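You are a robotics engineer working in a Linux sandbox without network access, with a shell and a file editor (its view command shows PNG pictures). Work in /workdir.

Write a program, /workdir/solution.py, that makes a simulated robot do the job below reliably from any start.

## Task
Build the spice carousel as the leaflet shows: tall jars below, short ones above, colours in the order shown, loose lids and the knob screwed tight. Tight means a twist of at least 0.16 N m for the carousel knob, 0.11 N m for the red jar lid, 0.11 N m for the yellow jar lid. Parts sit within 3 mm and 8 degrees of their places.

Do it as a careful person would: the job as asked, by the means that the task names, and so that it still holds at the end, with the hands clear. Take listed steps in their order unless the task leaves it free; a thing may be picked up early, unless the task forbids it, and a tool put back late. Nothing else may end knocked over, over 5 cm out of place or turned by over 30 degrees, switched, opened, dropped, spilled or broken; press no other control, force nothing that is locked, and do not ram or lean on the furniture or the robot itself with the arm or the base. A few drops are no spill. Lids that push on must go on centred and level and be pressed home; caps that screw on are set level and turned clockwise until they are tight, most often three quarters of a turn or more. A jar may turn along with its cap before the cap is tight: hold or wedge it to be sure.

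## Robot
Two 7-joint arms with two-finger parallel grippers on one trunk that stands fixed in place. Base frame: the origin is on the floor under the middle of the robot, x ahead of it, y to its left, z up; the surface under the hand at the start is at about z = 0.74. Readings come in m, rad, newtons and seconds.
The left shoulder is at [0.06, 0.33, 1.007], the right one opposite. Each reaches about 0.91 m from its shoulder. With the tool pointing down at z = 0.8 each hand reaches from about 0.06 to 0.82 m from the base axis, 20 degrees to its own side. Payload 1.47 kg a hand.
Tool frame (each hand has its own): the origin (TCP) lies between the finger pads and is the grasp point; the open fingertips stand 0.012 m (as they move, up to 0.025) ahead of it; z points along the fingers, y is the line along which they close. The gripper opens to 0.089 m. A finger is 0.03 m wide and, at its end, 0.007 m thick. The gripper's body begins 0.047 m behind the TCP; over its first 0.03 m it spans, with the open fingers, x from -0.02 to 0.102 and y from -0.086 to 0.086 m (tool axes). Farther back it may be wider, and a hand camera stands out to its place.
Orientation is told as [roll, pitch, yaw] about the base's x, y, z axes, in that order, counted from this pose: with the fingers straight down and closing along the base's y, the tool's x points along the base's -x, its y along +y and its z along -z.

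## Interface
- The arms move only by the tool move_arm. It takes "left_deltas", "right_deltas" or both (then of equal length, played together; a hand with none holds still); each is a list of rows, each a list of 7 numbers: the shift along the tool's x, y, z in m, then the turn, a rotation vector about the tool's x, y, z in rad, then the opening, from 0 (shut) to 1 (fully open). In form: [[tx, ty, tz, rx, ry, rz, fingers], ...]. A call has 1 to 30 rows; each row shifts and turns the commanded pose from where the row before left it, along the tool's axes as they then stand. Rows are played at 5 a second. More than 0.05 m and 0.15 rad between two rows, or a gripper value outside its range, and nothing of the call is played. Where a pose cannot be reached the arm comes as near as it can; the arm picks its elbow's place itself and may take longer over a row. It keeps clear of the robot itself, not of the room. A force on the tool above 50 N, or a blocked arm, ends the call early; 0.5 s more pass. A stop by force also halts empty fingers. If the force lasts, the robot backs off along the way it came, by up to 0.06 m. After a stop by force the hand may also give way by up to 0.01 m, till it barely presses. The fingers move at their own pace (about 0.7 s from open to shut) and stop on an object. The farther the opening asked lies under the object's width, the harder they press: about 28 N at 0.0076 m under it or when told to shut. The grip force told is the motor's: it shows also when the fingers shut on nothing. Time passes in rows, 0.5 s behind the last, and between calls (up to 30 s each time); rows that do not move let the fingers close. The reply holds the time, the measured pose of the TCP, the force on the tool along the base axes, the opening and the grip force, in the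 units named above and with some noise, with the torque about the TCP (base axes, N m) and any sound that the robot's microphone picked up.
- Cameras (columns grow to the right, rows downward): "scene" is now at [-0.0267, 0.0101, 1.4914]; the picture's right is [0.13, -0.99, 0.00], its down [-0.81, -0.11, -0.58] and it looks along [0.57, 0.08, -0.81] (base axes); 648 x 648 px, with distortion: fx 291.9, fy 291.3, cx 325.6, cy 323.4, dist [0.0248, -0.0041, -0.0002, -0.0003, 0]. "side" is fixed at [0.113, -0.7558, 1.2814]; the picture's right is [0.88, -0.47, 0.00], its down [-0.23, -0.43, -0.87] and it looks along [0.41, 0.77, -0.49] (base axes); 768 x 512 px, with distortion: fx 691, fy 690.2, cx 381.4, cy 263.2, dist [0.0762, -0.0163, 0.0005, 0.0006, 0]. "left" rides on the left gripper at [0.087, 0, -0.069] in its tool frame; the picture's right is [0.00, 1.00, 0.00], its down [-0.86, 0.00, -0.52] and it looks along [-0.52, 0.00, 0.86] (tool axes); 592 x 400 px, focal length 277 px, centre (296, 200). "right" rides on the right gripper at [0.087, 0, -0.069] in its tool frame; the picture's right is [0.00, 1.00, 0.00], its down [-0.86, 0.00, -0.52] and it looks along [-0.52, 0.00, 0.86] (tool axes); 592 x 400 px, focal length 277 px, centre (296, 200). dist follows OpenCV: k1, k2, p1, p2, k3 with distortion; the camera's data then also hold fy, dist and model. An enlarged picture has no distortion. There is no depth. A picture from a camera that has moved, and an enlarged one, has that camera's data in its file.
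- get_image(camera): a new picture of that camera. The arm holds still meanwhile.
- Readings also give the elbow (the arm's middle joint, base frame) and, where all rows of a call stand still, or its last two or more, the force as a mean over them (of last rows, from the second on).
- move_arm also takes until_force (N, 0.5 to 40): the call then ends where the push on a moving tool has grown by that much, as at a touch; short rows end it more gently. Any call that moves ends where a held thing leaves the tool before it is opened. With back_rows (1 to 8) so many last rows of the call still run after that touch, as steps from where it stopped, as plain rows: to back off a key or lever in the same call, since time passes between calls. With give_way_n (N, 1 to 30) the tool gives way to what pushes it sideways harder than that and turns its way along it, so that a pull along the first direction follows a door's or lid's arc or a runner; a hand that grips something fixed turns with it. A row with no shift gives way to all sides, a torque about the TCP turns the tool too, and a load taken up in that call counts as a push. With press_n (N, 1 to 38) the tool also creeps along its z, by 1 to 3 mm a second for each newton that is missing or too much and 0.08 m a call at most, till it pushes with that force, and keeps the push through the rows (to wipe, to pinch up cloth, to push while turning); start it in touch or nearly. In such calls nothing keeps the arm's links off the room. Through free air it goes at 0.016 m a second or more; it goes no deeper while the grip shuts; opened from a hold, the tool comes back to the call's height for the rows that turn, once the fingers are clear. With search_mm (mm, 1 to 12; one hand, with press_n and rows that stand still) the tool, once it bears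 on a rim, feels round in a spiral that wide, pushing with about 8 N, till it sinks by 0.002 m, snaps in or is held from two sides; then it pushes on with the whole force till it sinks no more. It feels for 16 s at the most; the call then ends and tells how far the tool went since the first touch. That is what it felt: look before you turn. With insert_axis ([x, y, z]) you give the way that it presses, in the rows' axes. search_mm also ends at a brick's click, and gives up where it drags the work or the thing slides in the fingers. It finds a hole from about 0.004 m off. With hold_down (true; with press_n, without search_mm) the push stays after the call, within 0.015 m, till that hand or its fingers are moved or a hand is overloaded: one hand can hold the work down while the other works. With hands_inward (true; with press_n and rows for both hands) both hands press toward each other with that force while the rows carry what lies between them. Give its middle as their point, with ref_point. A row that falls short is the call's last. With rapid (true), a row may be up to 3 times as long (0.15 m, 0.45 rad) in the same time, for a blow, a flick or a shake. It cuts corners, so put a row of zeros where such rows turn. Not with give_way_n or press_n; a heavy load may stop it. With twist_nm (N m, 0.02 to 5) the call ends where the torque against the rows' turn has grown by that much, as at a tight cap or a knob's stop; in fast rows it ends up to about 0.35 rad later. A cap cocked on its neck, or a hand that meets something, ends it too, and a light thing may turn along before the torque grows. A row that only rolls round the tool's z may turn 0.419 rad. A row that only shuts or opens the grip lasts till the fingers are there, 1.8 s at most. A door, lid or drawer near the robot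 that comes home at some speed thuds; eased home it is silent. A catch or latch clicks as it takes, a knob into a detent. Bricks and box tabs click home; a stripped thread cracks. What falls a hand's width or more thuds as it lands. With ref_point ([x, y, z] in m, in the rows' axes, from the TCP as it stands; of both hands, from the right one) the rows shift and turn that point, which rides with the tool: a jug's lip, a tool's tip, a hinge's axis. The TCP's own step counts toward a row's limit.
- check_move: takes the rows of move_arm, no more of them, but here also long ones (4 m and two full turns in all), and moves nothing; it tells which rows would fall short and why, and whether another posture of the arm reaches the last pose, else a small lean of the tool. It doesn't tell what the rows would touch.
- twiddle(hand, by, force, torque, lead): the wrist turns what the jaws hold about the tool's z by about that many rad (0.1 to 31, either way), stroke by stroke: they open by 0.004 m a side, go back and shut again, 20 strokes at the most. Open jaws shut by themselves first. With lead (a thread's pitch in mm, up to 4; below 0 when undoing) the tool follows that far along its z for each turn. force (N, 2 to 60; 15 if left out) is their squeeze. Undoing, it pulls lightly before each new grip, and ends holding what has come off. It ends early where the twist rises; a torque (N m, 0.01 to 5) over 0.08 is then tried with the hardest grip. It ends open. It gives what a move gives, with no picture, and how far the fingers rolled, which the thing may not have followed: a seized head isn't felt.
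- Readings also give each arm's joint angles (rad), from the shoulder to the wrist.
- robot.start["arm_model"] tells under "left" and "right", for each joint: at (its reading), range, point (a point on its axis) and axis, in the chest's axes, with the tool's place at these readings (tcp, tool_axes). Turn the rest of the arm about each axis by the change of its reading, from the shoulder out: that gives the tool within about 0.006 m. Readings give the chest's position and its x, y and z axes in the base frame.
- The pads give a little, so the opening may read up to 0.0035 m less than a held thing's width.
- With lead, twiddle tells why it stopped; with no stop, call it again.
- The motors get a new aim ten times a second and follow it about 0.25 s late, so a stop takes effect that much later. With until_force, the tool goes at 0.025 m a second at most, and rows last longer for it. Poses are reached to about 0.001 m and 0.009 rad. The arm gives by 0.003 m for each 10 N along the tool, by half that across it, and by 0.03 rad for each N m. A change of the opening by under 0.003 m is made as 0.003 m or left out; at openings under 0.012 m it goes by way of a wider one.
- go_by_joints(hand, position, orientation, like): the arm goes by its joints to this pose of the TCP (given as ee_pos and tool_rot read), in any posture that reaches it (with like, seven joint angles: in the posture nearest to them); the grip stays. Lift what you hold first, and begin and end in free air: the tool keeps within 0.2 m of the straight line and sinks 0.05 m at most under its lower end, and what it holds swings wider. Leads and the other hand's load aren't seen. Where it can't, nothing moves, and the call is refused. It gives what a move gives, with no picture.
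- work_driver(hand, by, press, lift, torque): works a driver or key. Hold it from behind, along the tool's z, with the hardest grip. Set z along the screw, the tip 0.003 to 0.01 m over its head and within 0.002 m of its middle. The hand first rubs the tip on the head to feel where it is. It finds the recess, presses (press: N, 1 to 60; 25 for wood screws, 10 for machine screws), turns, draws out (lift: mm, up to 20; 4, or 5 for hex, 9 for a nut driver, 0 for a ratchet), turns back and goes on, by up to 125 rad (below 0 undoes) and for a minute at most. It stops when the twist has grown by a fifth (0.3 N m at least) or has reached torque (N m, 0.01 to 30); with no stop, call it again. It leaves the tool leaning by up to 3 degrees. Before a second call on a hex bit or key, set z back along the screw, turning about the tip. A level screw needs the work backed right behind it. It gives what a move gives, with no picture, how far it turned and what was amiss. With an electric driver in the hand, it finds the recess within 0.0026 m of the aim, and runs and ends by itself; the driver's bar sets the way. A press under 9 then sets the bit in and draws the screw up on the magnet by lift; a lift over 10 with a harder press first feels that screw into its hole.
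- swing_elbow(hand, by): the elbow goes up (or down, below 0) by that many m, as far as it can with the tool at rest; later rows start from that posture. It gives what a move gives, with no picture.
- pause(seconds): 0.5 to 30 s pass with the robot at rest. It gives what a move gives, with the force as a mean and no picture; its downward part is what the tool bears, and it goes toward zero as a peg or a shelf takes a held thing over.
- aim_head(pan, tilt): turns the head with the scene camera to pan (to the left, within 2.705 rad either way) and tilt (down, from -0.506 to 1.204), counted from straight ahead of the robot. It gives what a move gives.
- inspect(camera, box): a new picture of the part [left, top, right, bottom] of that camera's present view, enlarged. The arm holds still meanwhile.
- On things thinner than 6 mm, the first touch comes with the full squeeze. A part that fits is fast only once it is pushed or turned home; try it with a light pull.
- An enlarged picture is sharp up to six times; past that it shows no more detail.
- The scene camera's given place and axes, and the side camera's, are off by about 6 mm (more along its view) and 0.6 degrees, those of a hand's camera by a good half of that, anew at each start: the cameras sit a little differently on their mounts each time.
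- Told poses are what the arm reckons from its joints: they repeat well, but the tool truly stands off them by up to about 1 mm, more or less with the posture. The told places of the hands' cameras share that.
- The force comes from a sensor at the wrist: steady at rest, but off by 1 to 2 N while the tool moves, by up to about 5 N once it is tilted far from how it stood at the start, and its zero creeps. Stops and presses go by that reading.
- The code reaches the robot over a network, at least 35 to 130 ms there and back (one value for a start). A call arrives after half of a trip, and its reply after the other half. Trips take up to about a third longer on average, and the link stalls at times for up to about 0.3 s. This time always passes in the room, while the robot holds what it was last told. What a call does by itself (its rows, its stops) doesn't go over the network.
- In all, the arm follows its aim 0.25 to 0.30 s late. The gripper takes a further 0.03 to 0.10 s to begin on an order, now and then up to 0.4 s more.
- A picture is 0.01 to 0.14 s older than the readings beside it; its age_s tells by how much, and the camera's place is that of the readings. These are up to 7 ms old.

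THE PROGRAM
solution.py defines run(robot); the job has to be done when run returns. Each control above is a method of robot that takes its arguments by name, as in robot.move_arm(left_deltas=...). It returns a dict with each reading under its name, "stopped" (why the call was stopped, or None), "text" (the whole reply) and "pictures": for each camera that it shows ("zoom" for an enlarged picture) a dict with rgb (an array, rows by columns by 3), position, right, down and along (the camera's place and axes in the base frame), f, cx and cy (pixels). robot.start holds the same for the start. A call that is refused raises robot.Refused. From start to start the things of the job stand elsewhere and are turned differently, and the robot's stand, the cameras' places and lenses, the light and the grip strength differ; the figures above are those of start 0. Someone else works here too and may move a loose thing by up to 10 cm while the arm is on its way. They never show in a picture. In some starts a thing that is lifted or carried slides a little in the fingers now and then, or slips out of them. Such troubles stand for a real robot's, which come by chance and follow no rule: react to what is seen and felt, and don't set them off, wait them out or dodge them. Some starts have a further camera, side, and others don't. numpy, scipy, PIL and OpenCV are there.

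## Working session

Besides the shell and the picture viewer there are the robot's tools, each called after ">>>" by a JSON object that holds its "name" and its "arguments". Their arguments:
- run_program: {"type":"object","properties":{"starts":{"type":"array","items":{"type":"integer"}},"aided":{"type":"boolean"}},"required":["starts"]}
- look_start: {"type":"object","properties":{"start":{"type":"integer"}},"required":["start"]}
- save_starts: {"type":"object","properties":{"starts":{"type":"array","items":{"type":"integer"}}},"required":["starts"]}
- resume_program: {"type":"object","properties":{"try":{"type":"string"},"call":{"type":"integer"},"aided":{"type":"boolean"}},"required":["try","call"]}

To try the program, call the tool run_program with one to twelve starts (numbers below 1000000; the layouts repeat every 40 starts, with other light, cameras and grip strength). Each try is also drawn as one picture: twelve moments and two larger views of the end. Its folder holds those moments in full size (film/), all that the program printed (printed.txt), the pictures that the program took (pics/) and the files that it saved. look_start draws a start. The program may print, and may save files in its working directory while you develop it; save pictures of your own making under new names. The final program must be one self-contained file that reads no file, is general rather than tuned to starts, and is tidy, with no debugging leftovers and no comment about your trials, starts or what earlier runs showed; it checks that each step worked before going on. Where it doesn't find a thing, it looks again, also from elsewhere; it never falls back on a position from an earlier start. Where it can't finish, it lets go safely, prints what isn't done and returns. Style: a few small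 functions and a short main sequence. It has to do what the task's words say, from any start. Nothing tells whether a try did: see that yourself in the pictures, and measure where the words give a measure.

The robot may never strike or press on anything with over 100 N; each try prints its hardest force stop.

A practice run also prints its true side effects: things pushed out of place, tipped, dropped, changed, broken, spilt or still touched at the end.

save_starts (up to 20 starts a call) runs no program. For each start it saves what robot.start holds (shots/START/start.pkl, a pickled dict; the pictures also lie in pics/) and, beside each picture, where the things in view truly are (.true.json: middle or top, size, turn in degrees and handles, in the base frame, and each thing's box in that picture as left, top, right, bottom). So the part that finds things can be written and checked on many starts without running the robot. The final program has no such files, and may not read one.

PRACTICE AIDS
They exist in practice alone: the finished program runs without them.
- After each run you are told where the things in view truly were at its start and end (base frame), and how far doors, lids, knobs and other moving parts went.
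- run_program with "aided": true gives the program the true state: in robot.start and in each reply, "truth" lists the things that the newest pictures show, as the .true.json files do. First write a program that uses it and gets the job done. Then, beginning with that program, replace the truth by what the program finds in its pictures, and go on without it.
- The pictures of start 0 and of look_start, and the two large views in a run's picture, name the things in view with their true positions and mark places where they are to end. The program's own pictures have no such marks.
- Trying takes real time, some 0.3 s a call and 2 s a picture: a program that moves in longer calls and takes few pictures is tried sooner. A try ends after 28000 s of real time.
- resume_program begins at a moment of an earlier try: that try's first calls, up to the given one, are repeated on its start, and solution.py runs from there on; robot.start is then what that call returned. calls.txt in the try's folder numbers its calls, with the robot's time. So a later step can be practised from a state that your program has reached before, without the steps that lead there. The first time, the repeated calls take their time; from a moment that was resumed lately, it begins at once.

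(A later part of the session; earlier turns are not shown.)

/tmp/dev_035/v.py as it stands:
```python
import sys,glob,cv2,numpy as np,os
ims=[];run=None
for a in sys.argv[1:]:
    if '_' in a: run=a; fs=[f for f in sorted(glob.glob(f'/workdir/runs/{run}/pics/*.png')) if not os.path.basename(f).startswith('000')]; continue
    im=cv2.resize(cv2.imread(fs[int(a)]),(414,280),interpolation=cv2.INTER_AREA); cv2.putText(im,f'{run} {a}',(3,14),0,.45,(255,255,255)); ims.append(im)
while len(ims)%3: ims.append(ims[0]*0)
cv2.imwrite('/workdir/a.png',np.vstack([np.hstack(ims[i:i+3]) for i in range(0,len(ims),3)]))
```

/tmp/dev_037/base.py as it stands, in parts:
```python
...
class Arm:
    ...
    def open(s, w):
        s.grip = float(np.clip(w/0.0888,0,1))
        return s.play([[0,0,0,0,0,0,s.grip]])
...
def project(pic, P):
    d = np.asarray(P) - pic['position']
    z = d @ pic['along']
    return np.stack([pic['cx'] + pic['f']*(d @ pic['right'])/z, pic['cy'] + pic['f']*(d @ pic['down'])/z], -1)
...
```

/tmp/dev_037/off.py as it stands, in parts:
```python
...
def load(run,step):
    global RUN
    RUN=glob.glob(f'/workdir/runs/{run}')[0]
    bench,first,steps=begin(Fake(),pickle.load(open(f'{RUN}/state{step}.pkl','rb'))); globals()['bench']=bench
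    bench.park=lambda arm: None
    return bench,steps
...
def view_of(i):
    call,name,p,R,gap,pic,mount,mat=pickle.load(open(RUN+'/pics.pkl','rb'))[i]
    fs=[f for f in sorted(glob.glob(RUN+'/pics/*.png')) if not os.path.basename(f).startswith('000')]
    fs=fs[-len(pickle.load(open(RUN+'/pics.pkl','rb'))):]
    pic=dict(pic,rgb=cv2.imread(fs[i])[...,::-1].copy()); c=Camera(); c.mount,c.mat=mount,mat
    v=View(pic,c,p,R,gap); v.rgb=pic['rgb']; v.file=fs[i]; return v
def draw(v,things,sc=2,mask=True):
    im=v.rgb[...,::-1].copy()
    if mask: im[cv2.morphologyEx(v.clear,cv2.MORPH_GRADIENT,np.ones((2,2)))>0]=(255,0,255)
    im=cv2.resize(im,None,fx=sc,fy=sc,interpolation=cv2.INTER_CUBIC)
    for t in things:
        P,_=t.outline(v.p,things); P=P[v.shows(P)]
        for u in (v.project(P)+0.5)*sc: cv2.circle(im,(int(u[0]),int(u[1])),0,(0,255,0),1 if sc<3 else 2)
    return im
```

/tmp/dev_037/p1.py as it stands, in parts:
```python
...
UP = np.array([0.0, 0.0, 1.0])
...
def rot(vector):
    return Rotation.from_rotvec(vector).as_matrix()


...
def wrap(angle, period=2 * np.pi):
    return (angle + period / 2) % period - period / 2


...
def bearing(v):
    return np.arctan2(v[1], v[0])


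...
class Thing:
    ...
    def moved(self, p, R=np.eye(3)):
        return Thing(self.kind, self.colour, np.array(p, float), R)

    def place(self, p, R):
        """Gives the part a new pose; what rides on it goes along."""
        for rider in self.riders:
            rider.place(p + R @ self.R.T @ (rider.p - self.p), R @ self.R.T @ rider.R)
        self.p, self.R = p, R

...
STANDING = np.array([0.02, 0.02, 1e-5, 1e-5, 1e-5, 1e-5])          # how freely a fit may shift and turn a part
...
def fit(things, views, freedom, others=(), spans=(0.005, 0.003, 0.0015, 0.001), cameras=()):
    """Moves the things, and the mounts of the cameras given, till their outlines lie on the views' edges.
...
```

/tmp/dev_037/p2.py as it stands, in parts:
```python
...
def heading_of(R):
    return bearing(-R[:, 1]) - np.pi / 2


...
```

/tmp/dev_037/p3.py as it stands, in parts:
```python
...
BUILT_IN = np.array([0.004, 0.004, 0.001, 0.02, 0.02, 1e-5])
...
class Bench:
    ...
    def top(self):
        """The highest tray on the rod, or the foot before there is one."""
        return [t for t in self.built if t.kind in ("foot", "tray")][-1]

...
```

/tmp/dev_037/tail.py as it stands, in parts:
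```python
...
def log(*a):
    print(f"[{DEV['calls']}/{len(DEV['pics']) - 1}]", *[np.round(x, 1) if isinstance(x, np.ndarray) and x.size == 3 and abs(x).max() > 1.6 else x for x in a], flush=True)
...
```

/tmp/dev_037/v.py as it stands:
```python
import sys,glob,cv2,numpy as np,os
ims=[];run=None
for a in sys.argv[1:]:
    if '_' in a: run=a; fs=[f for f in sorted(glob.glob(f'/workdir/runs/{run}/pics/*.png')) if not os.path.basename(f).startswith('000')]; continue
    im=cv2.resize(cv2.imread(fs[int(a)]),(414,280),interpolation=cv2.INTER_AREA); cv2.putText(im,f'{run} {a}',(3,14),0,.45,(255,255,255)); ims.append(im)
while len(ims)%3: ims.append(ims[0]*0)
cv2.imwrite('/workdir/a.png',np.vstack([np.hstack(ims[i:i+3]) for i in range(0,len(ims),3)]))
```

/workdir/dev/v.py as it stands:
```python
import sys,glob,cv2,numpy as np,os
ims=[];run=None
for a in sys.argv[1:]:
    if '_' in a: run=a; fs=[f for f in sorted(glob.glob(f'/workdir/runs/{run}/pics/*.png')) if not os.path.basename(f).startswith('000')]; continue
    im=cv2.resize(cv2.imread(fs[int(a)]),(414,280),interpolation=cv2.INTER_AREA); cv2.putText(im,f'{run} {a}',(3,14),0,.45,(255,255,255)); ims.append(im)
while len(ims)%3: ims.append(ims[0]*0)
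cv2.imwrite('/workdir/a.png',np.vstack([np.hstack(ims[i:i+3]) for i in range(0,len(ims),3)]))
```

```bash
cd /workdir; grep -B19 -m1 "doesn't go on" runs/037_start19/log.txt | cut -c1-150; echo; grep -B16 -m1 "doesn't go on" runs/037_start10/log.txt | cut -c1-150 | head -12; echo;  grep -B16 -m1 "doesn't go on" runs/037_start6/log.txt | cut -c1-150 | head -12; for d in runs/037*; do echo $(basename $d) $(grep "lowered" $d/log.txt | sed 's/.*lowered [A-Za-z]* \[//; s/\].*//' | awk '{printf "%.0f ", $3}'); done
```

```text
[756/119] take wood tray [ 0.7651 -0.2032  0.761 ] right hold 0 head 0.31 0.52 cost 0.0 0.0
[771/121]    in hand 1.2 [-0.2965  0.1579  0.7858] [0.0001 0.0018 0.0001] 0.0249
[776/121]    lowered False [0.1945 0.5798 0.0008] [-0.9  1.4  1. ]
[780/122]    refit wood tray 0.55 [-1.6 -0.3] -1.1 [0.7446 0.0106 0.872 ] [ 0.006 -0.006] 0.352
== 15 short jars call 780 clock 1113.6 real 900
[780/122] costs green 0.26 red 0.20 white 0.18 yellow 0.18 black 0.26 blue 0.41
[780/122] take white short jar [ 0.5057 -0.2454  0.773 ] right hold 0 head 0.26 0.61 cost 0.0 0.02
[796/124]    in hand 1.1 [ 0.7112 -0.0045  0.0887] [0.     0.0069 0.    ] 0.0429
[796/124]    refit wood tray 0.58 [-1.7 -0.2] -0.7 [0.7445 0.0107 0.872 ] [0.003 0.001] -2.802
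[799/124]    lowered True [0.5 0.3 8. ] [-1.  -0.6  0.9]
[802/125]    in hand 1.12 [0.9601 0.1746 0.0821] [-0.0035  0.0109 -0.0013] 0.0429
[802/125]    refit wood tray 0.6 [0.6 0. ] -0.7 [0.7452 0.0107 0.872 ] [0.003 0.002] -2.809
[807/125]    lowered True [0.2 0.4 8. ] [-0.9 -0.7  1.3]
[810/126]    in hand 1.12 [0.8647 0.0812 0.1279] [-0.0011  0.0096 -0.0004] 0.0429
[810/126]    refit wood tray 0.6 [0.1 0.3] -0.9 [0.7453 0.011  0.872 ] [0.002 0.004] -2.826
[814/126]    lowered True [0.6 1.7 8.1] [-0.9 -0.7  1.2]
[818/127]    in hand 1.11 [ 0.4498 -0.2078  0.1578] [0.0057 0.0034 0.0021] 0.0429
[818/127]    refit wood tray 0.65 [ 0.2 -0.2] -1.0 [0.7455 0.0108 0.872 ] [0.004 0.001] -2.854
[823/127]    lowered True [0.6 0.7 8.4] [-1.2 -0.4  1.4]
Trouble: the white short jar doesn't go on to its seat

[856/130]    refit wood tray 0.55 [-1.6 -1.3] -1.3 [ 0.7493 -0.0132  0.872 ] [0.006 0.003] 0.366
== 15 short jars call 856 clock 1239.1 real 959
[856/130] costs green 0.19 red 0.24 black 0.20 yellow 0.19 white 0.42 blue 0.20
[856/130] take yellow short jar [ 0.6163 -0.2772  0.773 ] right hold 0 head 0.0 0.37 cost 0.0 0.0
[871/132]    in hand 0.85 [1.7 0.6 0.5] [-0.0293  0.0294 -0.0108] 0.0419
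[871/132]    refit wood tray 0.53 [-1.6 -1.1] -1.7 [ 0.7492 -0.013   0.872 ] [0.009 0.004] 1.381
[876/132]    lowered True [-0.   1.5  8. ] [-0.1  0.2  0.8]
[879/133]    in hand 0.88 [0.0845 0.3286 0.75  ] [-0.0201  0.0063 -0.0074] 0.0419
[879/133]    refit wood tray 0.54 [-0.3 -0.1] -1.7 [ 0.7489 -0.0131  0.872 ] [0.007 0.008] 1.35
[884/133]    lowered True [0.7 1.4 8.3] [0.3 0.5 0.5]
[888/134]    in hand 0.93 [-0.3271  0.5839  0.5738] [-0.0301 -0.0042 -0.0111] 0.0419
[888/134]    refit wood tray 0.56 [ 0.2 -0. ] -1.3 [ 0.7491 -0.0131  0.872 ] [0.002 0.007] 1.32

[576/83]    refit wood tray 0.49 [-2.2 -1.3] -0.8 [ 0.6822 -0.0978  0.872 ] [-0.001  0.002] 0.095
== 15 short jars call 576 clock 879.0 real 718
[576/83] costs green 0.17 red 0.17 yellow 0.15 black 0.18 blue 0.20 white 0.15
[576/83] take white short jar [ 0.4171 -0.4931  0.773 ] right hold 0 head -0.53 0.36 cost 0.0 0.01
[591/85]    in hand 0.97 [1.3487 0.3305 0.2975] [-0.0104  0.0184 -0.0039] 0.0424
[591/85]    refit wood tray 0.53 [-1.9 -1. ] -1.0 [ 0.6825 -0.0975  0.872 ] [-0.004  0.004] -3.063
[596/85]    lowered True [ 0.  -0.   8.8] [ 0.3  0.1 -0.2]
[600/86]    in hand 0.98 [ 1.455   0.2214 -0.3393] [-0.0064  0.0116 -0.0024] 0.0424
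[600/86]    refit wood tray 0.52 [ 0.5 -1.1] -0.9 [ 0.683  -0.0987  0.872 ] [-0.001  0.001] -3.062
[603/86]    lowered True [0.6 0.3 8.4] [ 0.4 -0.1  0. ]
[607/87]    in hand 0.98 [ 1.6  0.3 -0.6] [-0.013   0.0131 -0.0048] 0.0424
[607/87]    refit wood tray 0.53 [-0.3  0.4] -0.9 [ 0.6827 -0.0983  0.872 ] [-0.005  0.004] -3.089
037_start10 0 -2 -0 -1 -1 -0 -0 -1 -0 1 1 -1 0 8 8 8 8 8 8 7 -1 -1 -1 -1 -1 -0 -0 -2 -1
037_start11 -2 6 6 6 -1 -1 0 -0 -0 -0 1 2 -0 -0 -1 -1 1 -0 1 -1 -0 -0
037_start12 -2 -0 -0 -1 -1 -1 -0 -0 4 3 3 2 -0 44 -0 -1 -1 -1 -0 -1 12 11 11 11 7 7 7 7 1 1 1
037_start15 -2 4 4 4 -1 -2 0 -0 -1 -1 1 2 -0 -0 -0 -1 -1 -1 0 -1 0 1
037_start17 -2 -0 -1 -1 0 -0 -1 -1 2 1 -0 -0 -1 -1 -1 -1 -1 -1 0 1
037_start18 -2 -0 -1 -1 0 -2 -1 -0 1 1 -0 0 8 8 -1 -2 -0 -0 -1 -0 1 1
037_start19 13 3 -0 -1 -1 1 -1 -0 -1 0 2 -0 0 8 8 8 8 8 8 8 8 8 9 9 8 8 8 -1 -0 -1 -0 -0 -0 1 1
037_start5 -1 -0 -1 -1 0 -1 -1 0 0 1 1 44 0 -1 -1 -1 11 10 10 10 -1 -1 -0 -0 -2 1
037_start6 -1 0 -1 -0 -1 2 -1 -1 1 1 2 1 9 8 9 9 8 -1 -1 -1 -1 -1
037_start7 -2 142 1 -1 -1 0 -1 -0 -0 1 1 1 42 0 -2 -1 0 -1 -1 -0 1 1
037_start8 -1 -0 -0 -0 0 -1 -1 -0 1 2 0 -0 -1 -1 -1 -0 -1 -0 1 0
037_start9 -2 -0 -1 -1 -0 -1 -1 -1 3 1
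```

```bash
cd /workdir/dev; cat > e13.py <<'E'
from off import *
out=[]
for run,i in (('037_start19',122),('037_start19',124),('037_start6',83),('037_start10',130)):
    bench,_=load(run,15); t=bench.top; v=view_of(i)
    if i==124: t.place(t.p,t.R@rot(np.pi*UP))
    res=[]
    for dy in np.arange(-3,4)*.15:
        g=t.moved(t.p,t.R@rot(dy*UP)); s=fit([g],[v],BUILT_IN,[x for x in bench.things if x is not t])[0]; res.append((round(s/bench.typical,2),round(wrap(bearing(g.R[:,0])-bearing(t.R[:,0]),np.pi/3),2)))
    print(run,i,[(float(a),float(b)) for a,b in res])
    im=draw(v,[t],2,False); x,y=(v.project(t.middle)*2).astype(int); im=cv2.copyMakeBorder(im,300,300,300,300,0); out.append(im[y:y+600,x:x+600])
cv2.imwrite('../a.png',np.vstack([np.hstack(out[:2]),np.hstack(out[2:])]))
E
python3 e13.py
```

```text
037_start19 122 [(0.25, -0.43), (0.28, -0.3), (0.32, -0.13), (0.28, -0.02), (0.28, 0.14), (0.25, 0.31), (0.26, 0.45)]
037_start19 124 [(0.1, -0.43), (0.13, -0.26), (0.14, -0.17), (0.15, -0.03), (0.13, 0.13), (0.13, 0.27), (0.11, 0.45)]
037_start6 83 [(0.27, -0.46), (0.27, -0.29), (0.25, -0.12), (0.25, -0.01), (0.2, 0.15), (0.22, 0.31), (0.27, 0.49)]
037_start10 130 [(0.17, -0.47), (0.18, -0.31), (0.24, -0.14), (0.18, -0.01), (0.18, 0.15), (0.18, 0.31), (0.2, 0.42)]
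```

View /workdir/a.png

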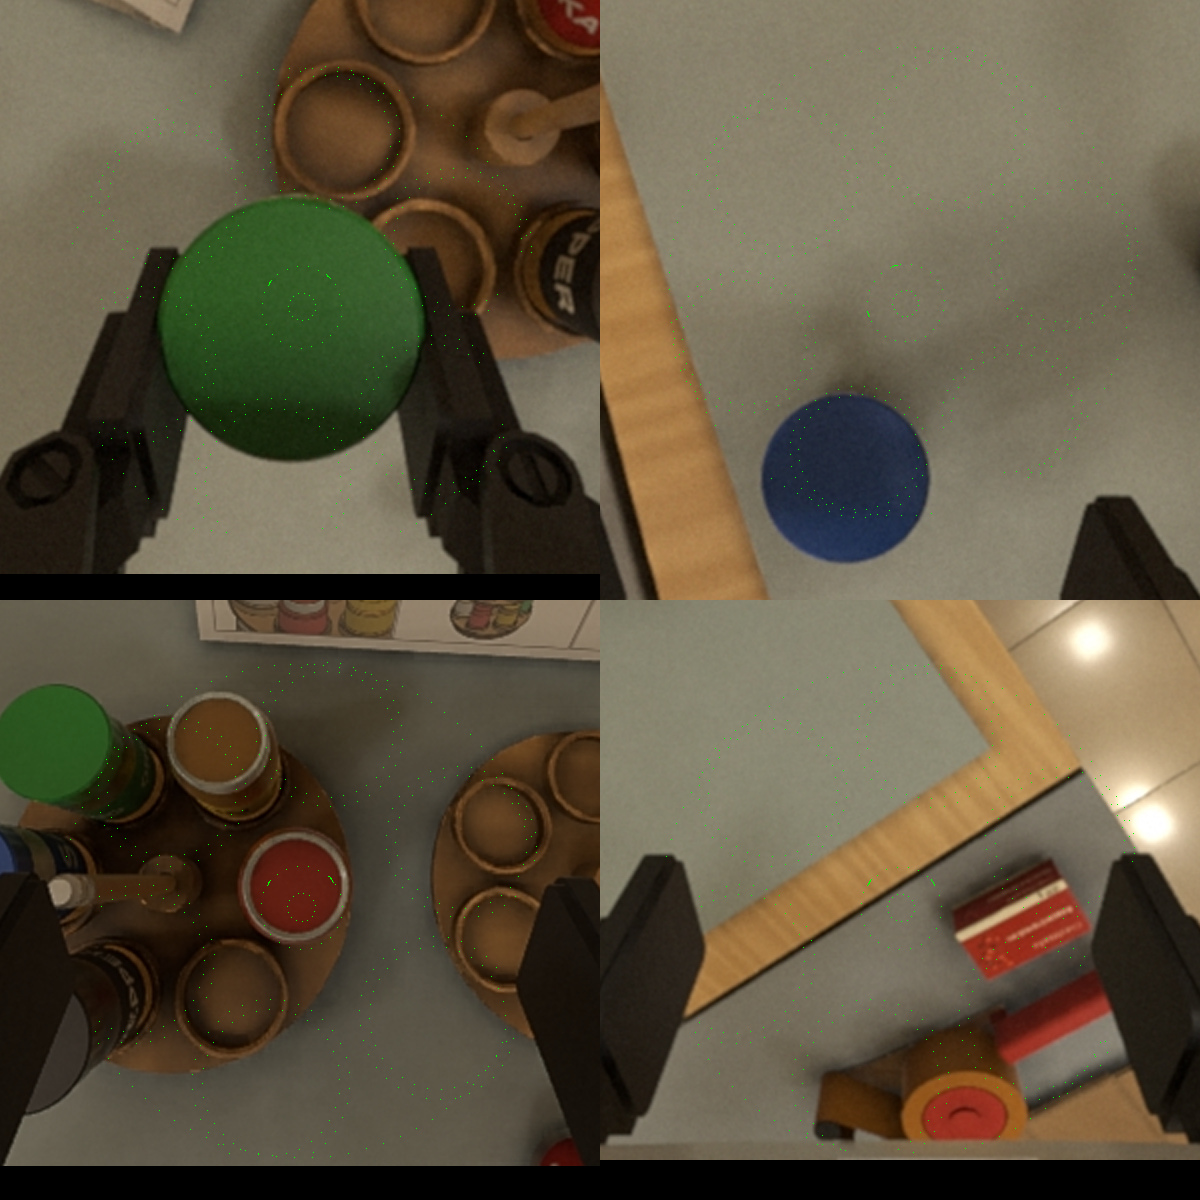

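```bash
cd /workdir/dev; sed -i "s#sorted(glob.glob(RUN+'/pics/\*.png'))#sorted(glob.glob(RUN+'/pics/*.png'),key=lambda f:int(os.path.basename(f).split('_')[0]))#" off.py; sed -i "s#sorted(glob.glob(f'/workdir/runs/{run}/pics/\*.png'))#sorted(glob.glob(f'/workdir/runs/{run}/pics/*.png'),key=lambda f:int(os.path.basename(f).split('_')[0]))#" v.py; sed -i 's/1 if sc<3 else 2/2/' off.py; python3 e13.py
```

```text
037_start19 122 [(0.61, -0.42), (0.82, -0.24), (1.11, -0.21), (0.6, -0.01), (0.5, 0.12), (0.45, 0.28), (0.52, 0.47)]
037_start19 124 [(0.55, -0.42), (0.66, -0.27), (1.01, -0.21), (0.54, -0.01), (0.51, 0.12), (0.43, 0.28), (0.48, 0.48)]
037_start6 83 [(0.5, -0.42), (0.57, -0.25), (1.01, -0.21), (0.5, -0.02), (0.44, 0.13), (0.4, 0.29), (0.42, 0.49)]
037_start10 130 [(0.53, -0.42), (0.64, -0.26), (1.07, -0.21), (0.53, -0.01), (0.46, 0.12), (0.38, 0.3), (0.47, 0.48)]
```

View /workdir/a.png

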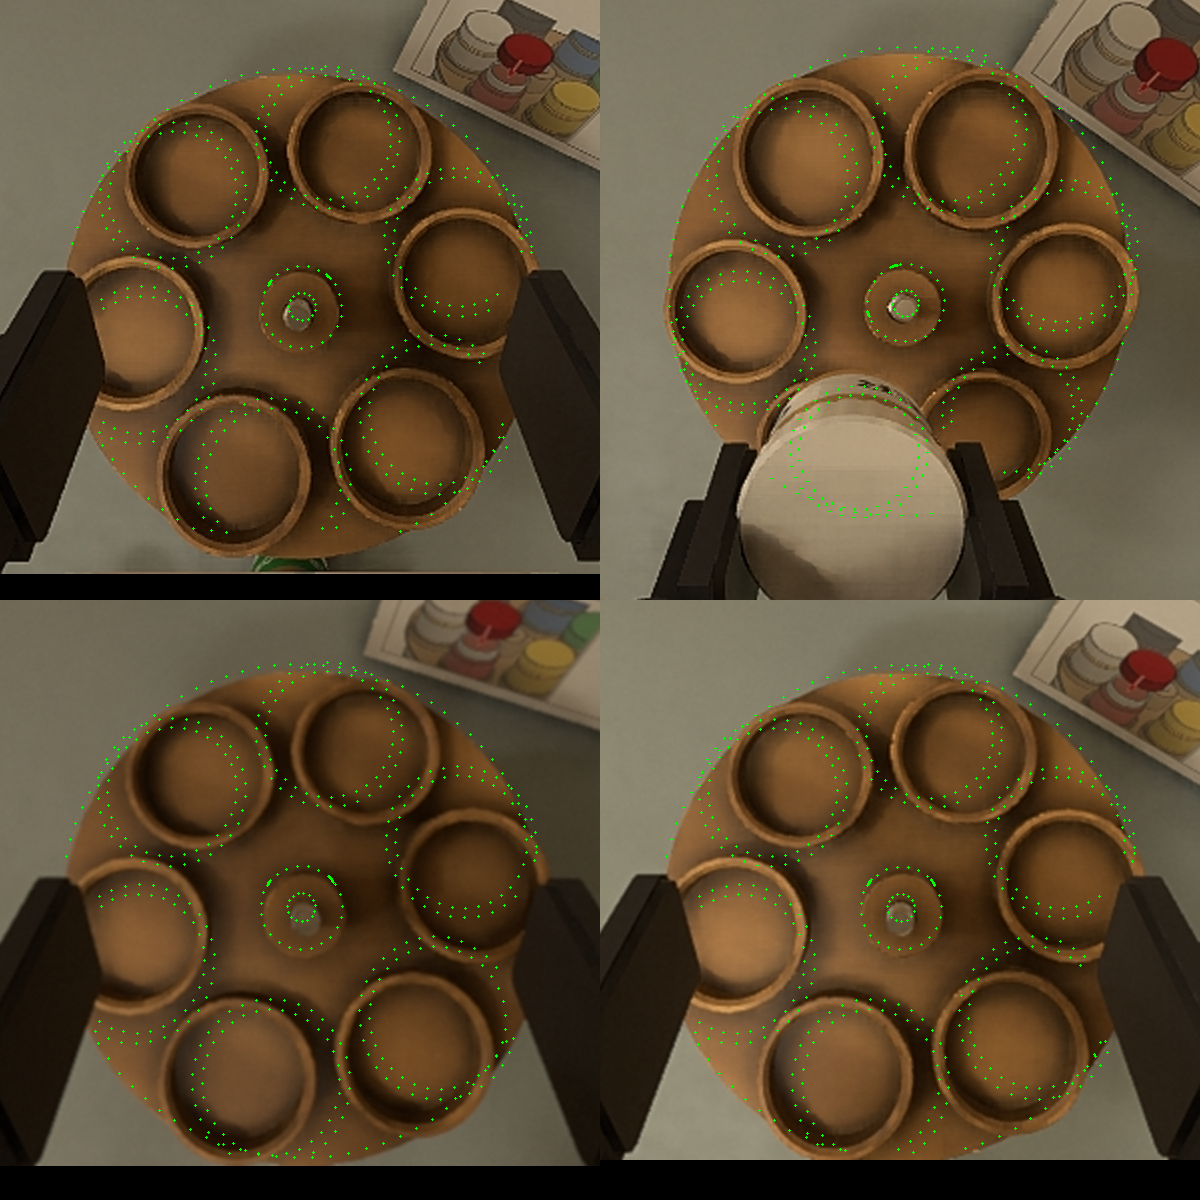

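```bash
cd /workdir/dev; cat > e13.py <<'E'
from off import *
for run in ('037_start19','037_start6','037_start10','037_start8','037_start18','037_start5'):
    bench,_=load(run,14); t=[x for x in bench.loose if x.kind=='tray'][0]; y0=bearing(t.R[:,0])
    L=[l for l in open(f'../runs/{run}/log.txt') if 'take wood tray' in l][-1]; i=int(L.split(']')[0].split('/')[1]); print(L.strip(), 'yaw',round(y0,3))
    v=view_of(i+1); g=t.moved(t.p,t.R); s=fit([g],[v],STANDING)[0]; print('  pick',round(s/bench.typical,2),round(bearing(g.R[:,0]),3),'head',round(heading_of(v.tool_R),3), 'next heads',[round(heading_of(view_of(i+k).tool_R),3) for k in (2,3)])
    bench,_=load(run,15); print('  after',round(bearing(bench.top.R[:,0]),3))
E
python3 e13.py; grep -A6 "take wood tray" ../runs/037_start19/log.txt | tail -7 | cut -c1-150; awk '$1>=757 && $1<=780 {print $1, $25,$26,$27, $28,$29,$30}' ../runs/037_start19/joints.txt
```

```text
[756/119] take wood tray [ 0.7651 -0.2032  0.761 ] right hold 0 head 0.31 0.52 cost 0.0 0.0 yaw 0.046
  pick 1.18 0.047 head 0.309 next heads [np.float64(0.526), np.float64(0.517)]
  after 0.352
[551/80] take wood tray [ 0.6807 -0.3131  0.761 ] right hold 0 head -0.06 0.26 cost 0.0 0.0 yaw -0.055
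  pick 1.1 -0.055 head -0.055 next heads [np.float64(0.262), np.float64(0.264)]
  after 0.095
[835/127] take wood tray [ 0.7547 -0.2277  0.761 ] right hold 0 head 0.25 0.52 cost 0.0 0.0 yaw -0.015
  pick 1.01 -0.013 head 0.238 next heads [np.float64(0.522), np.float64(0.533)]
  after 0.366
[547/78] take wood tray [ 0.6618 -0.2253  0.761 ] right hold 0 head 0.25 0.52 cost 0.0 0.0 yaw -0.007
  pick 0.88 -0.007 head 0.253 next heads [np.float64(0.52), np.float64(0.525)]
  after 0.378
[563/82] take wood tray [ 0.7825 -0.2929  0.761 ] right hold 0 head -0.01 0.26 cost 0.0 0.0 yaw -0.014
  pick 1.15 -0.015 head -0.014 next heads [np.float64(0.258), np.float64(0.262)]
  after 0.098
[600/91] take wood tray [ 0.7387 -0.174   0.761 ] right hold 0 head 0.24 0.52 cost 0.0 0.0 yaw -0.024
  pick 1.08 -0.025 head 0.239 next heads [np.float64(0.522), np.float64(0.519)]
  after 0.218
[756/119] take wood tray [ 0.7651 -0.2032  0.761 ] right hold 0 head 0.31 0.52 cost 0.0 0.0
[771/121]    in hand 1.2 [-0.2965  0.1579  0.7858] [0.0001 0.0018 0.0001] 0.0249
[776/121]    lowered False [0.1945 0.5798 0.0008] [-0.9  1.4  1. ]
[780/122]    refit wood tray 0.55 [-1.6 -0.3] -1.1 [0.7446 0.0106 0.872 ] [ 0.006 -0.006] 0.352
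== 15 short jars call 780 clock 1113.6 real 900
[780/122] costs green 0.26 red 0.20 white 0.18 yellow 0.18 black 0.26 blue 0.41
[780/122] take white short jar [ 0.5057 -0.2454  0.773 ] right hold 0 head 0.26 0.61 cost 0.0 0.02
757 0.553 -0.085 1.000 -0.002 0.665 -2.622
758 0.601 -0.232 1.001 -0.002 0.660 -2.833
760 0.762 -0.205 0.841 -0.004 0.660 -2.835
763 0.761 -0.204 0.841 0.005 0.662 -2.965
764 0.761 -0.204 0.789 0.005 0.660 -2.957
765 0.762 -0.203 0.791 -0.007 0.662 -2.972
766 0.760 -0.203 0.790 0.003 0.660 -2.957
767 0.762 -0.204 0.790 0.003 0.660 -2.957
768 0.762 -0.204 0.791 0.004 0.660 -2.965
769 0.762 -0.204 0.821 0.002 0.656 -2.965
770 0.745 -0.035 0.978 0.005 0.660 -2.613
772 0.744 0.009 0.981 0.005 0.660 -2.614
773 0.743 0.009 0.969 0.005 0.660 -2.614
774 0.743 0.009 0.969 0.005 0.660 -2.614
775 0.744 0.010 0.968 0.005 0.660 -2.614
776 0.744 0.010 0.917 -0.007 0.661 -2.628
777 0.743 0.009 0.915 0.002 0.658 -2.623
778 0.743 0.009 0.965 0.002 0.658 -2.623
779 0.743 0.009 0.966 0.002 0.658 -2.623
```

```bash
cd /workdir; grep -B14 -m1 "arm falls short" runs/037_start10/log.txt | cut -c1-200; grep -h -E "crew|tight after" runs/037_start{10,19,9}/log.txt | cut -c1-100;  grep -B22 -A6 -m1 "arm falls short" runs/037_start9/log.txt | cut -c1-220
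```

```text
[328/51]    swung right [ 1.2  0.2 -0.3  1.9 -1.1  1.3 -1.2] [ 1.1  0.2  0.   2.   0.   1.  -2. ] [-0.  0. -0.]
[333/52]    steady sees 0.77 [-4.9  3.2  0.3] [-0.0523  0.0129]
[339/52]    steadied 0.0413 [-0.4  0.2  0.3] [0.6876 0.0229 0.8194]
[340/52]    swing refused left [0.5529 0.0859 0.9967] -0.0 [ 0.1829 -0.0023 -0.9831]
[342/52]    swing refused left [0.5529 0.0859 0.9967] -0.0 [ 0.1829 -0.0023 -0.9831]
[346/53]    refit wood tray 0.81 [-0.2  0.2] 0.0 [ 0.7493 -0.0117  0.772 ] [0.014 0.007] 1.571
[346/53]    refit yellow tall jar 0.77 [-1.1 -1.9] 2.0 [0.7004 0.0132 0.7775] [-0.021  0.051] 1.571
[368/53]    stroke 6.08 True -0.14 [ 0.6 -1.3  0.2] 0.0429 0.8787
[378/53]    stroke 6.31 True 0.405 [-0.3 -1.4  0.3] 0.0429 0.8785
[379/53] tight after 6.31
   ! 383 left ['(row 9: the arm would meet the other arm; short by 0.018 m and 0.0 rad)']
   ! 384 left ['(row 1: the arm would meet the other arm; short by 0.018 m and 0.0 rad)']
   ! 385 left ['(row 1: the arm would meet the other arm; short by 0.018 m and 0.0 rad)']
   ! 386 left ['(row 1: the arm would meet the other arm; short by 0.018 m and 0.0 rad)']
Trouble: the left arm falls short
[310/49] crew 1.72 left turn -0.2 hold 1 sweep 1.05
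[379/53] tight after 6.31
[420/65] crew 2.1 left turn 0.21 hold 1 sweep 0.79
[513/81] crew 1.82 right turn 0.54 hold 1 sweep 0.79
[561/85] tight after 0.07
[593/89] crew 1.88 left turn 0.07 hold 1 sweep 1.05
[676/93] tight after 6.45
[717/105] crew 1.73 right turn 1.01 hold 1 sweep 0.79
[768/109] tight after 0.06
[1131/171] crew 1.03 right turn -2.99 hold 3 sweep 1.05
[1240/179] tight after 6.32
[1502/207] tight after 38.07
[299/48] crew 1.34 left turn 0.02 hold 1 sweep 1.05
[362/50] tight after 6.46
[403/62] crew 1.4 right turn 0.02 hold 1 sweep 0.79
[435/64] tight after 0.09
[508/81] crew 1.39 left turn 0.85 hold 1 sweep 0.79
[596/85] tight after 6.33
[637/97] crew 1.39 right turn 0.49 hold 1 sweep 0.79
[687/101] tight after 0.05
[1194/196] crew 1.03 left turn 2.93 hold 3 sweep 1.05
[1296/204] tight after 6.33
[1498/242] tight after 8.32
[296/48] crew 1.34 right turn 0.04 hold 1 sweep 0.79
[353/50] tight after 6.3
[388/54] crew 1.47 right turn 1.11 hold 1 sweep 0.79
[460/58] tight after 6.35
[507/70] crew 1.39 right turn 0.18 hold 1 sweep 0.79
[542/73] crew 1.4 right turn 0.52 hold 1 sweep 0.79
[596/77] tight after 0.07
[384/53]    lowered False [0.2125 0.3948 1.2204] [-1.3  0.5  3.3]
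[388/54]    lid on? [1.07 0.66]
== 11 lid of the red open tall jar call 388 clock 571.0 real 478
[388/54] crew 1.47 right turn 1.11 hold 1 sweep 0.79
[388/54] turn 1.105 by red tall jar left 1
[393/55]    refit wood tray 0.98 [-0.5 -0.4] -2.3 [ 0.7633 -0.0234  0.772 ] [ 0.004 -0.002] 1.791
[393/55]    refit red tall jar 1.15 [-0.5 -0.8] 1.9 [0.7512 0.0328 0.7772] [-0.001  0.007] 1.791
[404/56]    refit wood tray 0.88 [0.6 1. ] -0.8 [ 0.7639 -0.0224  0.772 ] [-0.     0.011] 2.903
[406/56]    swung left [-0.5 -0.3  1.   2.3 -1.1  0.2 -1.5] [ 0.8 -0.1  0.   2.4  0.  -0.1 -2.7] [ 0. -0. -0.]
[411/57]    steady sees 0.87 [-6.7 -0.   0.4] [-0.0007 -0.0075]
[414/57]    steadied 0.0412 [-0.9  0.1 -0.2] [ 0.6939 -0.0084  0.8198]
[415/57]    swing refused right [ 0.5528 -0.0858  0.9966] 0.54 [ 0.154  -0.0074 -0.988 ]
[417/57]    swing refused right [ 0.5528 -0.0858  0.9966] 0.54 [ 0.154  -0.0074 -0.988 ]
[421/58]    refit wood tray 0.89 [-0.5  1.4] -1.7 [ 0.7634 -0.021   0.772 ] [0.    0.018] 2.913
[421/58]    refit red tall jar 0.97 [-1.4 -2.4] 3.1 [ 0.7062 -0.0098  0.7768] [-0.005  0.012] 2.914
[448/58]    stroke 6.07 True -0.126 [-0.2  1.8 -0.3] 0.0428 0.8779
[459/58]    stroke 6.35 True 0.399 [ 1.3 -2.5 -0.1] 0.0424 0.8786
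[460/58] tight after 6.35
   ! 464 right ['(row 3: the arm is stretched; short by 0.02 m and 0.0 rad)']
   ! 465 right ['(row 4: the arm would meet the other arm; short by 0.025 m and 0.0 rad)']
   ! 466 right ['(row 1: the arm would meet the other arm; short by 0.029 m and 0.0 rad)']
   ! 467 right ['(row 1: the arm would meet the other arm; short by 0.029 m and 0.0 rad)']
Trouble: the right arm falls short
   ! 469 left ['(row 2: the arm would meet the other arm; short by 0.01 m and 0.0 rad)', 'stops so far: 1']
Trouble: the left arm was stopped: stopped in row 3 (left hand): the arm was blocked (arm near the other arm); the commanded pose is now the measured one
   ! 470 left ['stops so far: 1']
   ! 471 left ['(row 1: the arm would meet the other arm; short by 0.017 m and 0.0 rad)', 'stops so far: 1']
   ! 472 left ['stops so far: 1']
   ! 473 left ['stops so far: 2']
```

```bash
cd /workdir; cat dev/k2.py; python3 - <<'E'
import pickle
S=pickle.load(open('shots/0/start.pkl','rb'))
import numpy as np
np.set_printoptions(precision=3,suppress=True,linewidth=150)
for k,v in S['arm_model']['left'].items(): print(k,np.array(v) if not isinstance(v,str) else v)
E
```

```text
from k import *
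r,a,lo,hi=sys.argv[1],int(sys.argv[2]),int(sys.argv[3]),int(sys.argv[4])
J=np.loadtxt(f'/workdir/runs/{r}/joints.txt')
for row in J[(J[:,0]>=lo)&(J[:,0]<=hi)&(J[:,-2]==a)]:
    q=row[1+16*a:8+16*a]; P,t,R=fk(('left','right')[a],q)
    print(int(row[0]),q.round(1),'tcp',t.round(2),'z',R[:,2].round(1),'head',round(heading_of(R),1),'wrist',P[4].round(2),'elbow',P[3].round(2))
at [ 0.693 -0.261 -0.248  2.077 -0.065  1.318 -2.672]
range [[-3.054  3.054]
 [-2.025  2.059]
 [-3.054  3.054]
 [-0.052  3.159]
 [-3.054  3.054]
 [-1.658  3.107]
 [-3.054  3.054]]
point [[0.06  0.33  0.   ]
 [0.06  0.33  0.   ]
 [0.002 0.378 0.283]
 [0.048 0.357 0.296]
 [0.363 0.203 0.285]
 [0.363 0.203 0.285]
 [0.431 0.168 0.188]]
axis [[ 0.     0.    -1.   ]
 [ 0.639  0.769  0.   ]
 [ 0.199 -0.165 -0.966]
 [ 0.437  0.897 -0.063]
 [-0.863  0.438  0.25 ]
 [ 0.452  0.892 -0.   ]
 [ 0.     0.     1.   ]]
slides [False False False False False False False]
tcp [0.431 0.168 0.039]
tool_axes [[-1.  0.  0.]
 [ 0.  1. -0.]
 [-0. -0. -1.]]
```

```bash
cd /workdir/dev; python3 k2.py 037_start9 0 404 414 | awk 'NR%3==1' ; python3 k2.py 037_start9 1 414 467 | awk 'NR<7 || NR>42'; echo; python3 k2.py 037_start10 1 339 339; python3 k2.py 037_start10 0 340 348;  python3 k2.py 037_start10 0 379 384; ls ../runs/037_start9/film
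```

```text
405 [ 1.4 -0.1 -0.9  2.2 -0.5  0.5  0.7] tcp [0.55 0.07 1.  ] z [ 0.5 -0.1 -0.9] head -0.2 wrist [0.38 0.16 1.18] elbow [0.1  0.33 1.3 ]
410 [-1.9 -0.8  2.3  1.7 -2.   0.  -0.4] tcp [ 0.65 -0.    0.85] z [ 0.8 -0.1 -0.5] head -3.2 wrist [0.48 0.04 1.04] elbow [0.17 0.12 1.18]
414 [-2.  -1.   2.3  1.5 -1.9 -0.  -0.4] tcp [ 0.69 -0.01  0.82] z [ 0.8 -0.1 -0.5] head -3.2 wrist [0.52 0.03 1.01] elbow [0.21 0.11 1.14]
416 [-0.6 -0.7 -0.1  2.5  0.1  1.  -0.4] tcp [ 0.36 -0.54  1.07] z [ 0.4 -0.1 -0.9] head -0.3 wrist [ 0.22 -0.46  1.27] elbow [-0.06 -0.25  1.27]
419 [ 0.2  0.9  0.5  0.9 -0.4  1.3  0.1] tcp [ 0.71 -0.01  0.94] z [ 0.1  0.1 -1. ] head 0.5 wrist [ 0.61 -0.08  1.18] elbow [ 0.31 -0.25  1.15]
420 [ 0.2  0.9  0.5  0.9 -0.4  1.2  0.1] tcp [ 0.71 -0.01  0.92] z [ 0.1  0.1 -1. ] head 0.5 wrist [ 0.61 -0.07  1.15] elbow [ 0.31 -0.25  1.15]
423 [ 0.2  0.9  0.5  0.9 -0.4  1.2  0.1] tcp [ 0.7  -0.01  0.92] z [ 0.1  0.1 -1. ] head 0.5 wrist [ 0.61 -0.07  1.15] elbow [ 0.31 -0.25  1.15]
424 [ 0.2  0.9  0.5  1.  -0.4  1.1  0.1] tcp [ 0.7  -0.01  0.88] z [ 0.1  0.1 -1. ] head 0.5 wrist [ 0.61 -0.07  1.11] elbow [ 0.31 -0.25  1.15]
425 [ 0.2  0.9  0.5  1.  -0.4  1.1  0.1] tcp [ 0.7  -0.01  0.88] z [ 0.1  0.1 -1. ] head 0.5 wrist [ 0.61 -0.07  1.11] elbow [ 0.31 -0.25  1.15]
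462 [ 0.3  0.9  0.4  0.9 -0.4  1.2  0.4] tcp [ 0.7  -0.01  0.93] z [ 0.1  0.  -1. ] head 0.2 wrist [ 0.6  -0.06  1.16] elbow [ 0.3  -0.24  1.15]
463 [ 0.3  0.9  0.4  0.9 -0.4  1.2  0.4] tcp [ 0.7  -0.01  0.93] z [ 0.1  0.  -1. ] head 0.2 wrist [ 0.6  -0.06  1.16] elbow [ 0.3  -0.24  1.15]
464 [ 0.4  1.   0.3  0.4 -0.3  1.6  0.3] tcp [ 0.7  -0.01  1.  ] z [ 0.1  0.  -1. ] head 0.2 wrist [ 0.6  -0.06  1.24] elbow [ 0.31 -0.21  1.12]
465 [ 0.2  0.4  0.3  1.5 -0.2  1.2  0.3] tcp [ 0.6  -0.06  1.02] z [ 0.1  0.  -1. ] head 0.2 wrist [ 0.5  -0.11  1.25] elbow [ 0.2  -0.28  1.26]
466 [ 0.2  0.4  0.3  1.5 -0.2  1.2  0.3] tcp [ 0.6  -0.06  1.02] z [ 0.1  0.  -1. ] head 0.2 wrist [ 0.5  -0.11  1.25] elbow [ 0.2  -0.28  1.26]
467 [ 0.2  0.4  0.3  1.5 -0.2  1.2  0.3] tcp [ 0.6  -0.06  1.02] z [ 0.1  0.  -1. ] head 0.2 wrist [ 0.5  -0.11  1.25] elbow [ 0.2  -0.28  1.26]

339 [ 1.   1.  -0.3  1.3 -1.   0.9 -1.1] tcp [0.69 0.02 0.82] z [ 0.7 -0.4 -0.5] head -3.7 wrist [0.48 0.06 0.97] elbow [ 0.23 -0.12  1.13]
341 [-0.6 -0.7 -0.1  2.5  0.1  1.  -0.4] tcp [0.36 0.54 1.07] z [ 0.4  0.1 -0.9] head 0.3 wrist [0.22 0.46 1.27] elbow [-0.06  0.25  1.27]
344 [ 0.3  0.9  0.6  0.7 -0.6  1.5  0.6] tcp [0.69 0.02 1.01] z [ 0.2  0.  -1. ] head -0.0 wrist [0.59 0.06 1.25] elbow [0.3  0.24 1.16]
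345 [ 0.2  0.9  0.6  1.1 -0.6  1.2  0.7] tcp [0.69 0.01 0.92] z [ 0.2  0.  -1. ] head -0.0 wrist [0.59 0.07 1.15] elbow [0.3  0.26 1.17]
348 [ 0.1  0.8  0.6  1.1 -0.6  1.2  0.7] tcp [0.69 0.02 0.92] z [ 0.2 -0.1 -1. ] head -0.0 wrist [0.6  0.08 1.15] elbow [0.3  0.27 1.17]
379 [ 0.   0.9  0.7  1.2 -0.6  1.1  0.5] tcp [0.7  0.02 0.88] z [ 0.2 -0.1 -1. ] head -0.2 wrist [0.6  0.09 1.11] elbow [0.31 0.28 1.16]
380 [ 0.   0.9  0.7  1.2 -0.6  1.1  0.5] tcp [0.7  0.02 0.88] z [ 0.2 -0.1 -1. ] head -0.2 wrist [0.6  0.09 1.11] elbow [0.31 0.28 1.16]
381 [ 0.1  0.9  0.7  1.1 -0.6  1.2  0.5] tcp [0.69 0.02 0.93] z [ 0.2 -0.1 -1. ] head -0.2 wrist [0.6  0.09 1.16] elbow [0.31 0.28 1.17]
382 [ 0.1  0.9  0.7  1.1 -0.6  1.2  0.5] tcp [0.69 0.02 0.93] z [ 0.2 -0.1 -1. ] head -0.2 wrist [0.6  0.09 1.16] elbow [0.31 0.28 1.17]
383 [-0.4  0.3  0.9  1.7 -0.2  1.1  0.4] tcp [0.57 0.08 1.01] z [ 0.2 -0.1 -1. ] head -0.2 wrist [0.47 0.14 1.24] elbow [0.18 0.33 1.28]
384 [-0.4  0.3  0.9  1.7 -0.2  1.1  0.4] tcp [0.57 0.08 1.01] z [ 0.2 -0.1 -1. ] head -0.2 wrist [0.47 0.14 1.24] elbow [0.18 0.33 1.28]
00_0s.png
01_22s.png
02_82s.png
03_115s.png
04_171s.png
05_213s.png
06_296s.png
07_369s.png
08_512s.png
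09_633s.png
10_822s.png
11_895s.png
```

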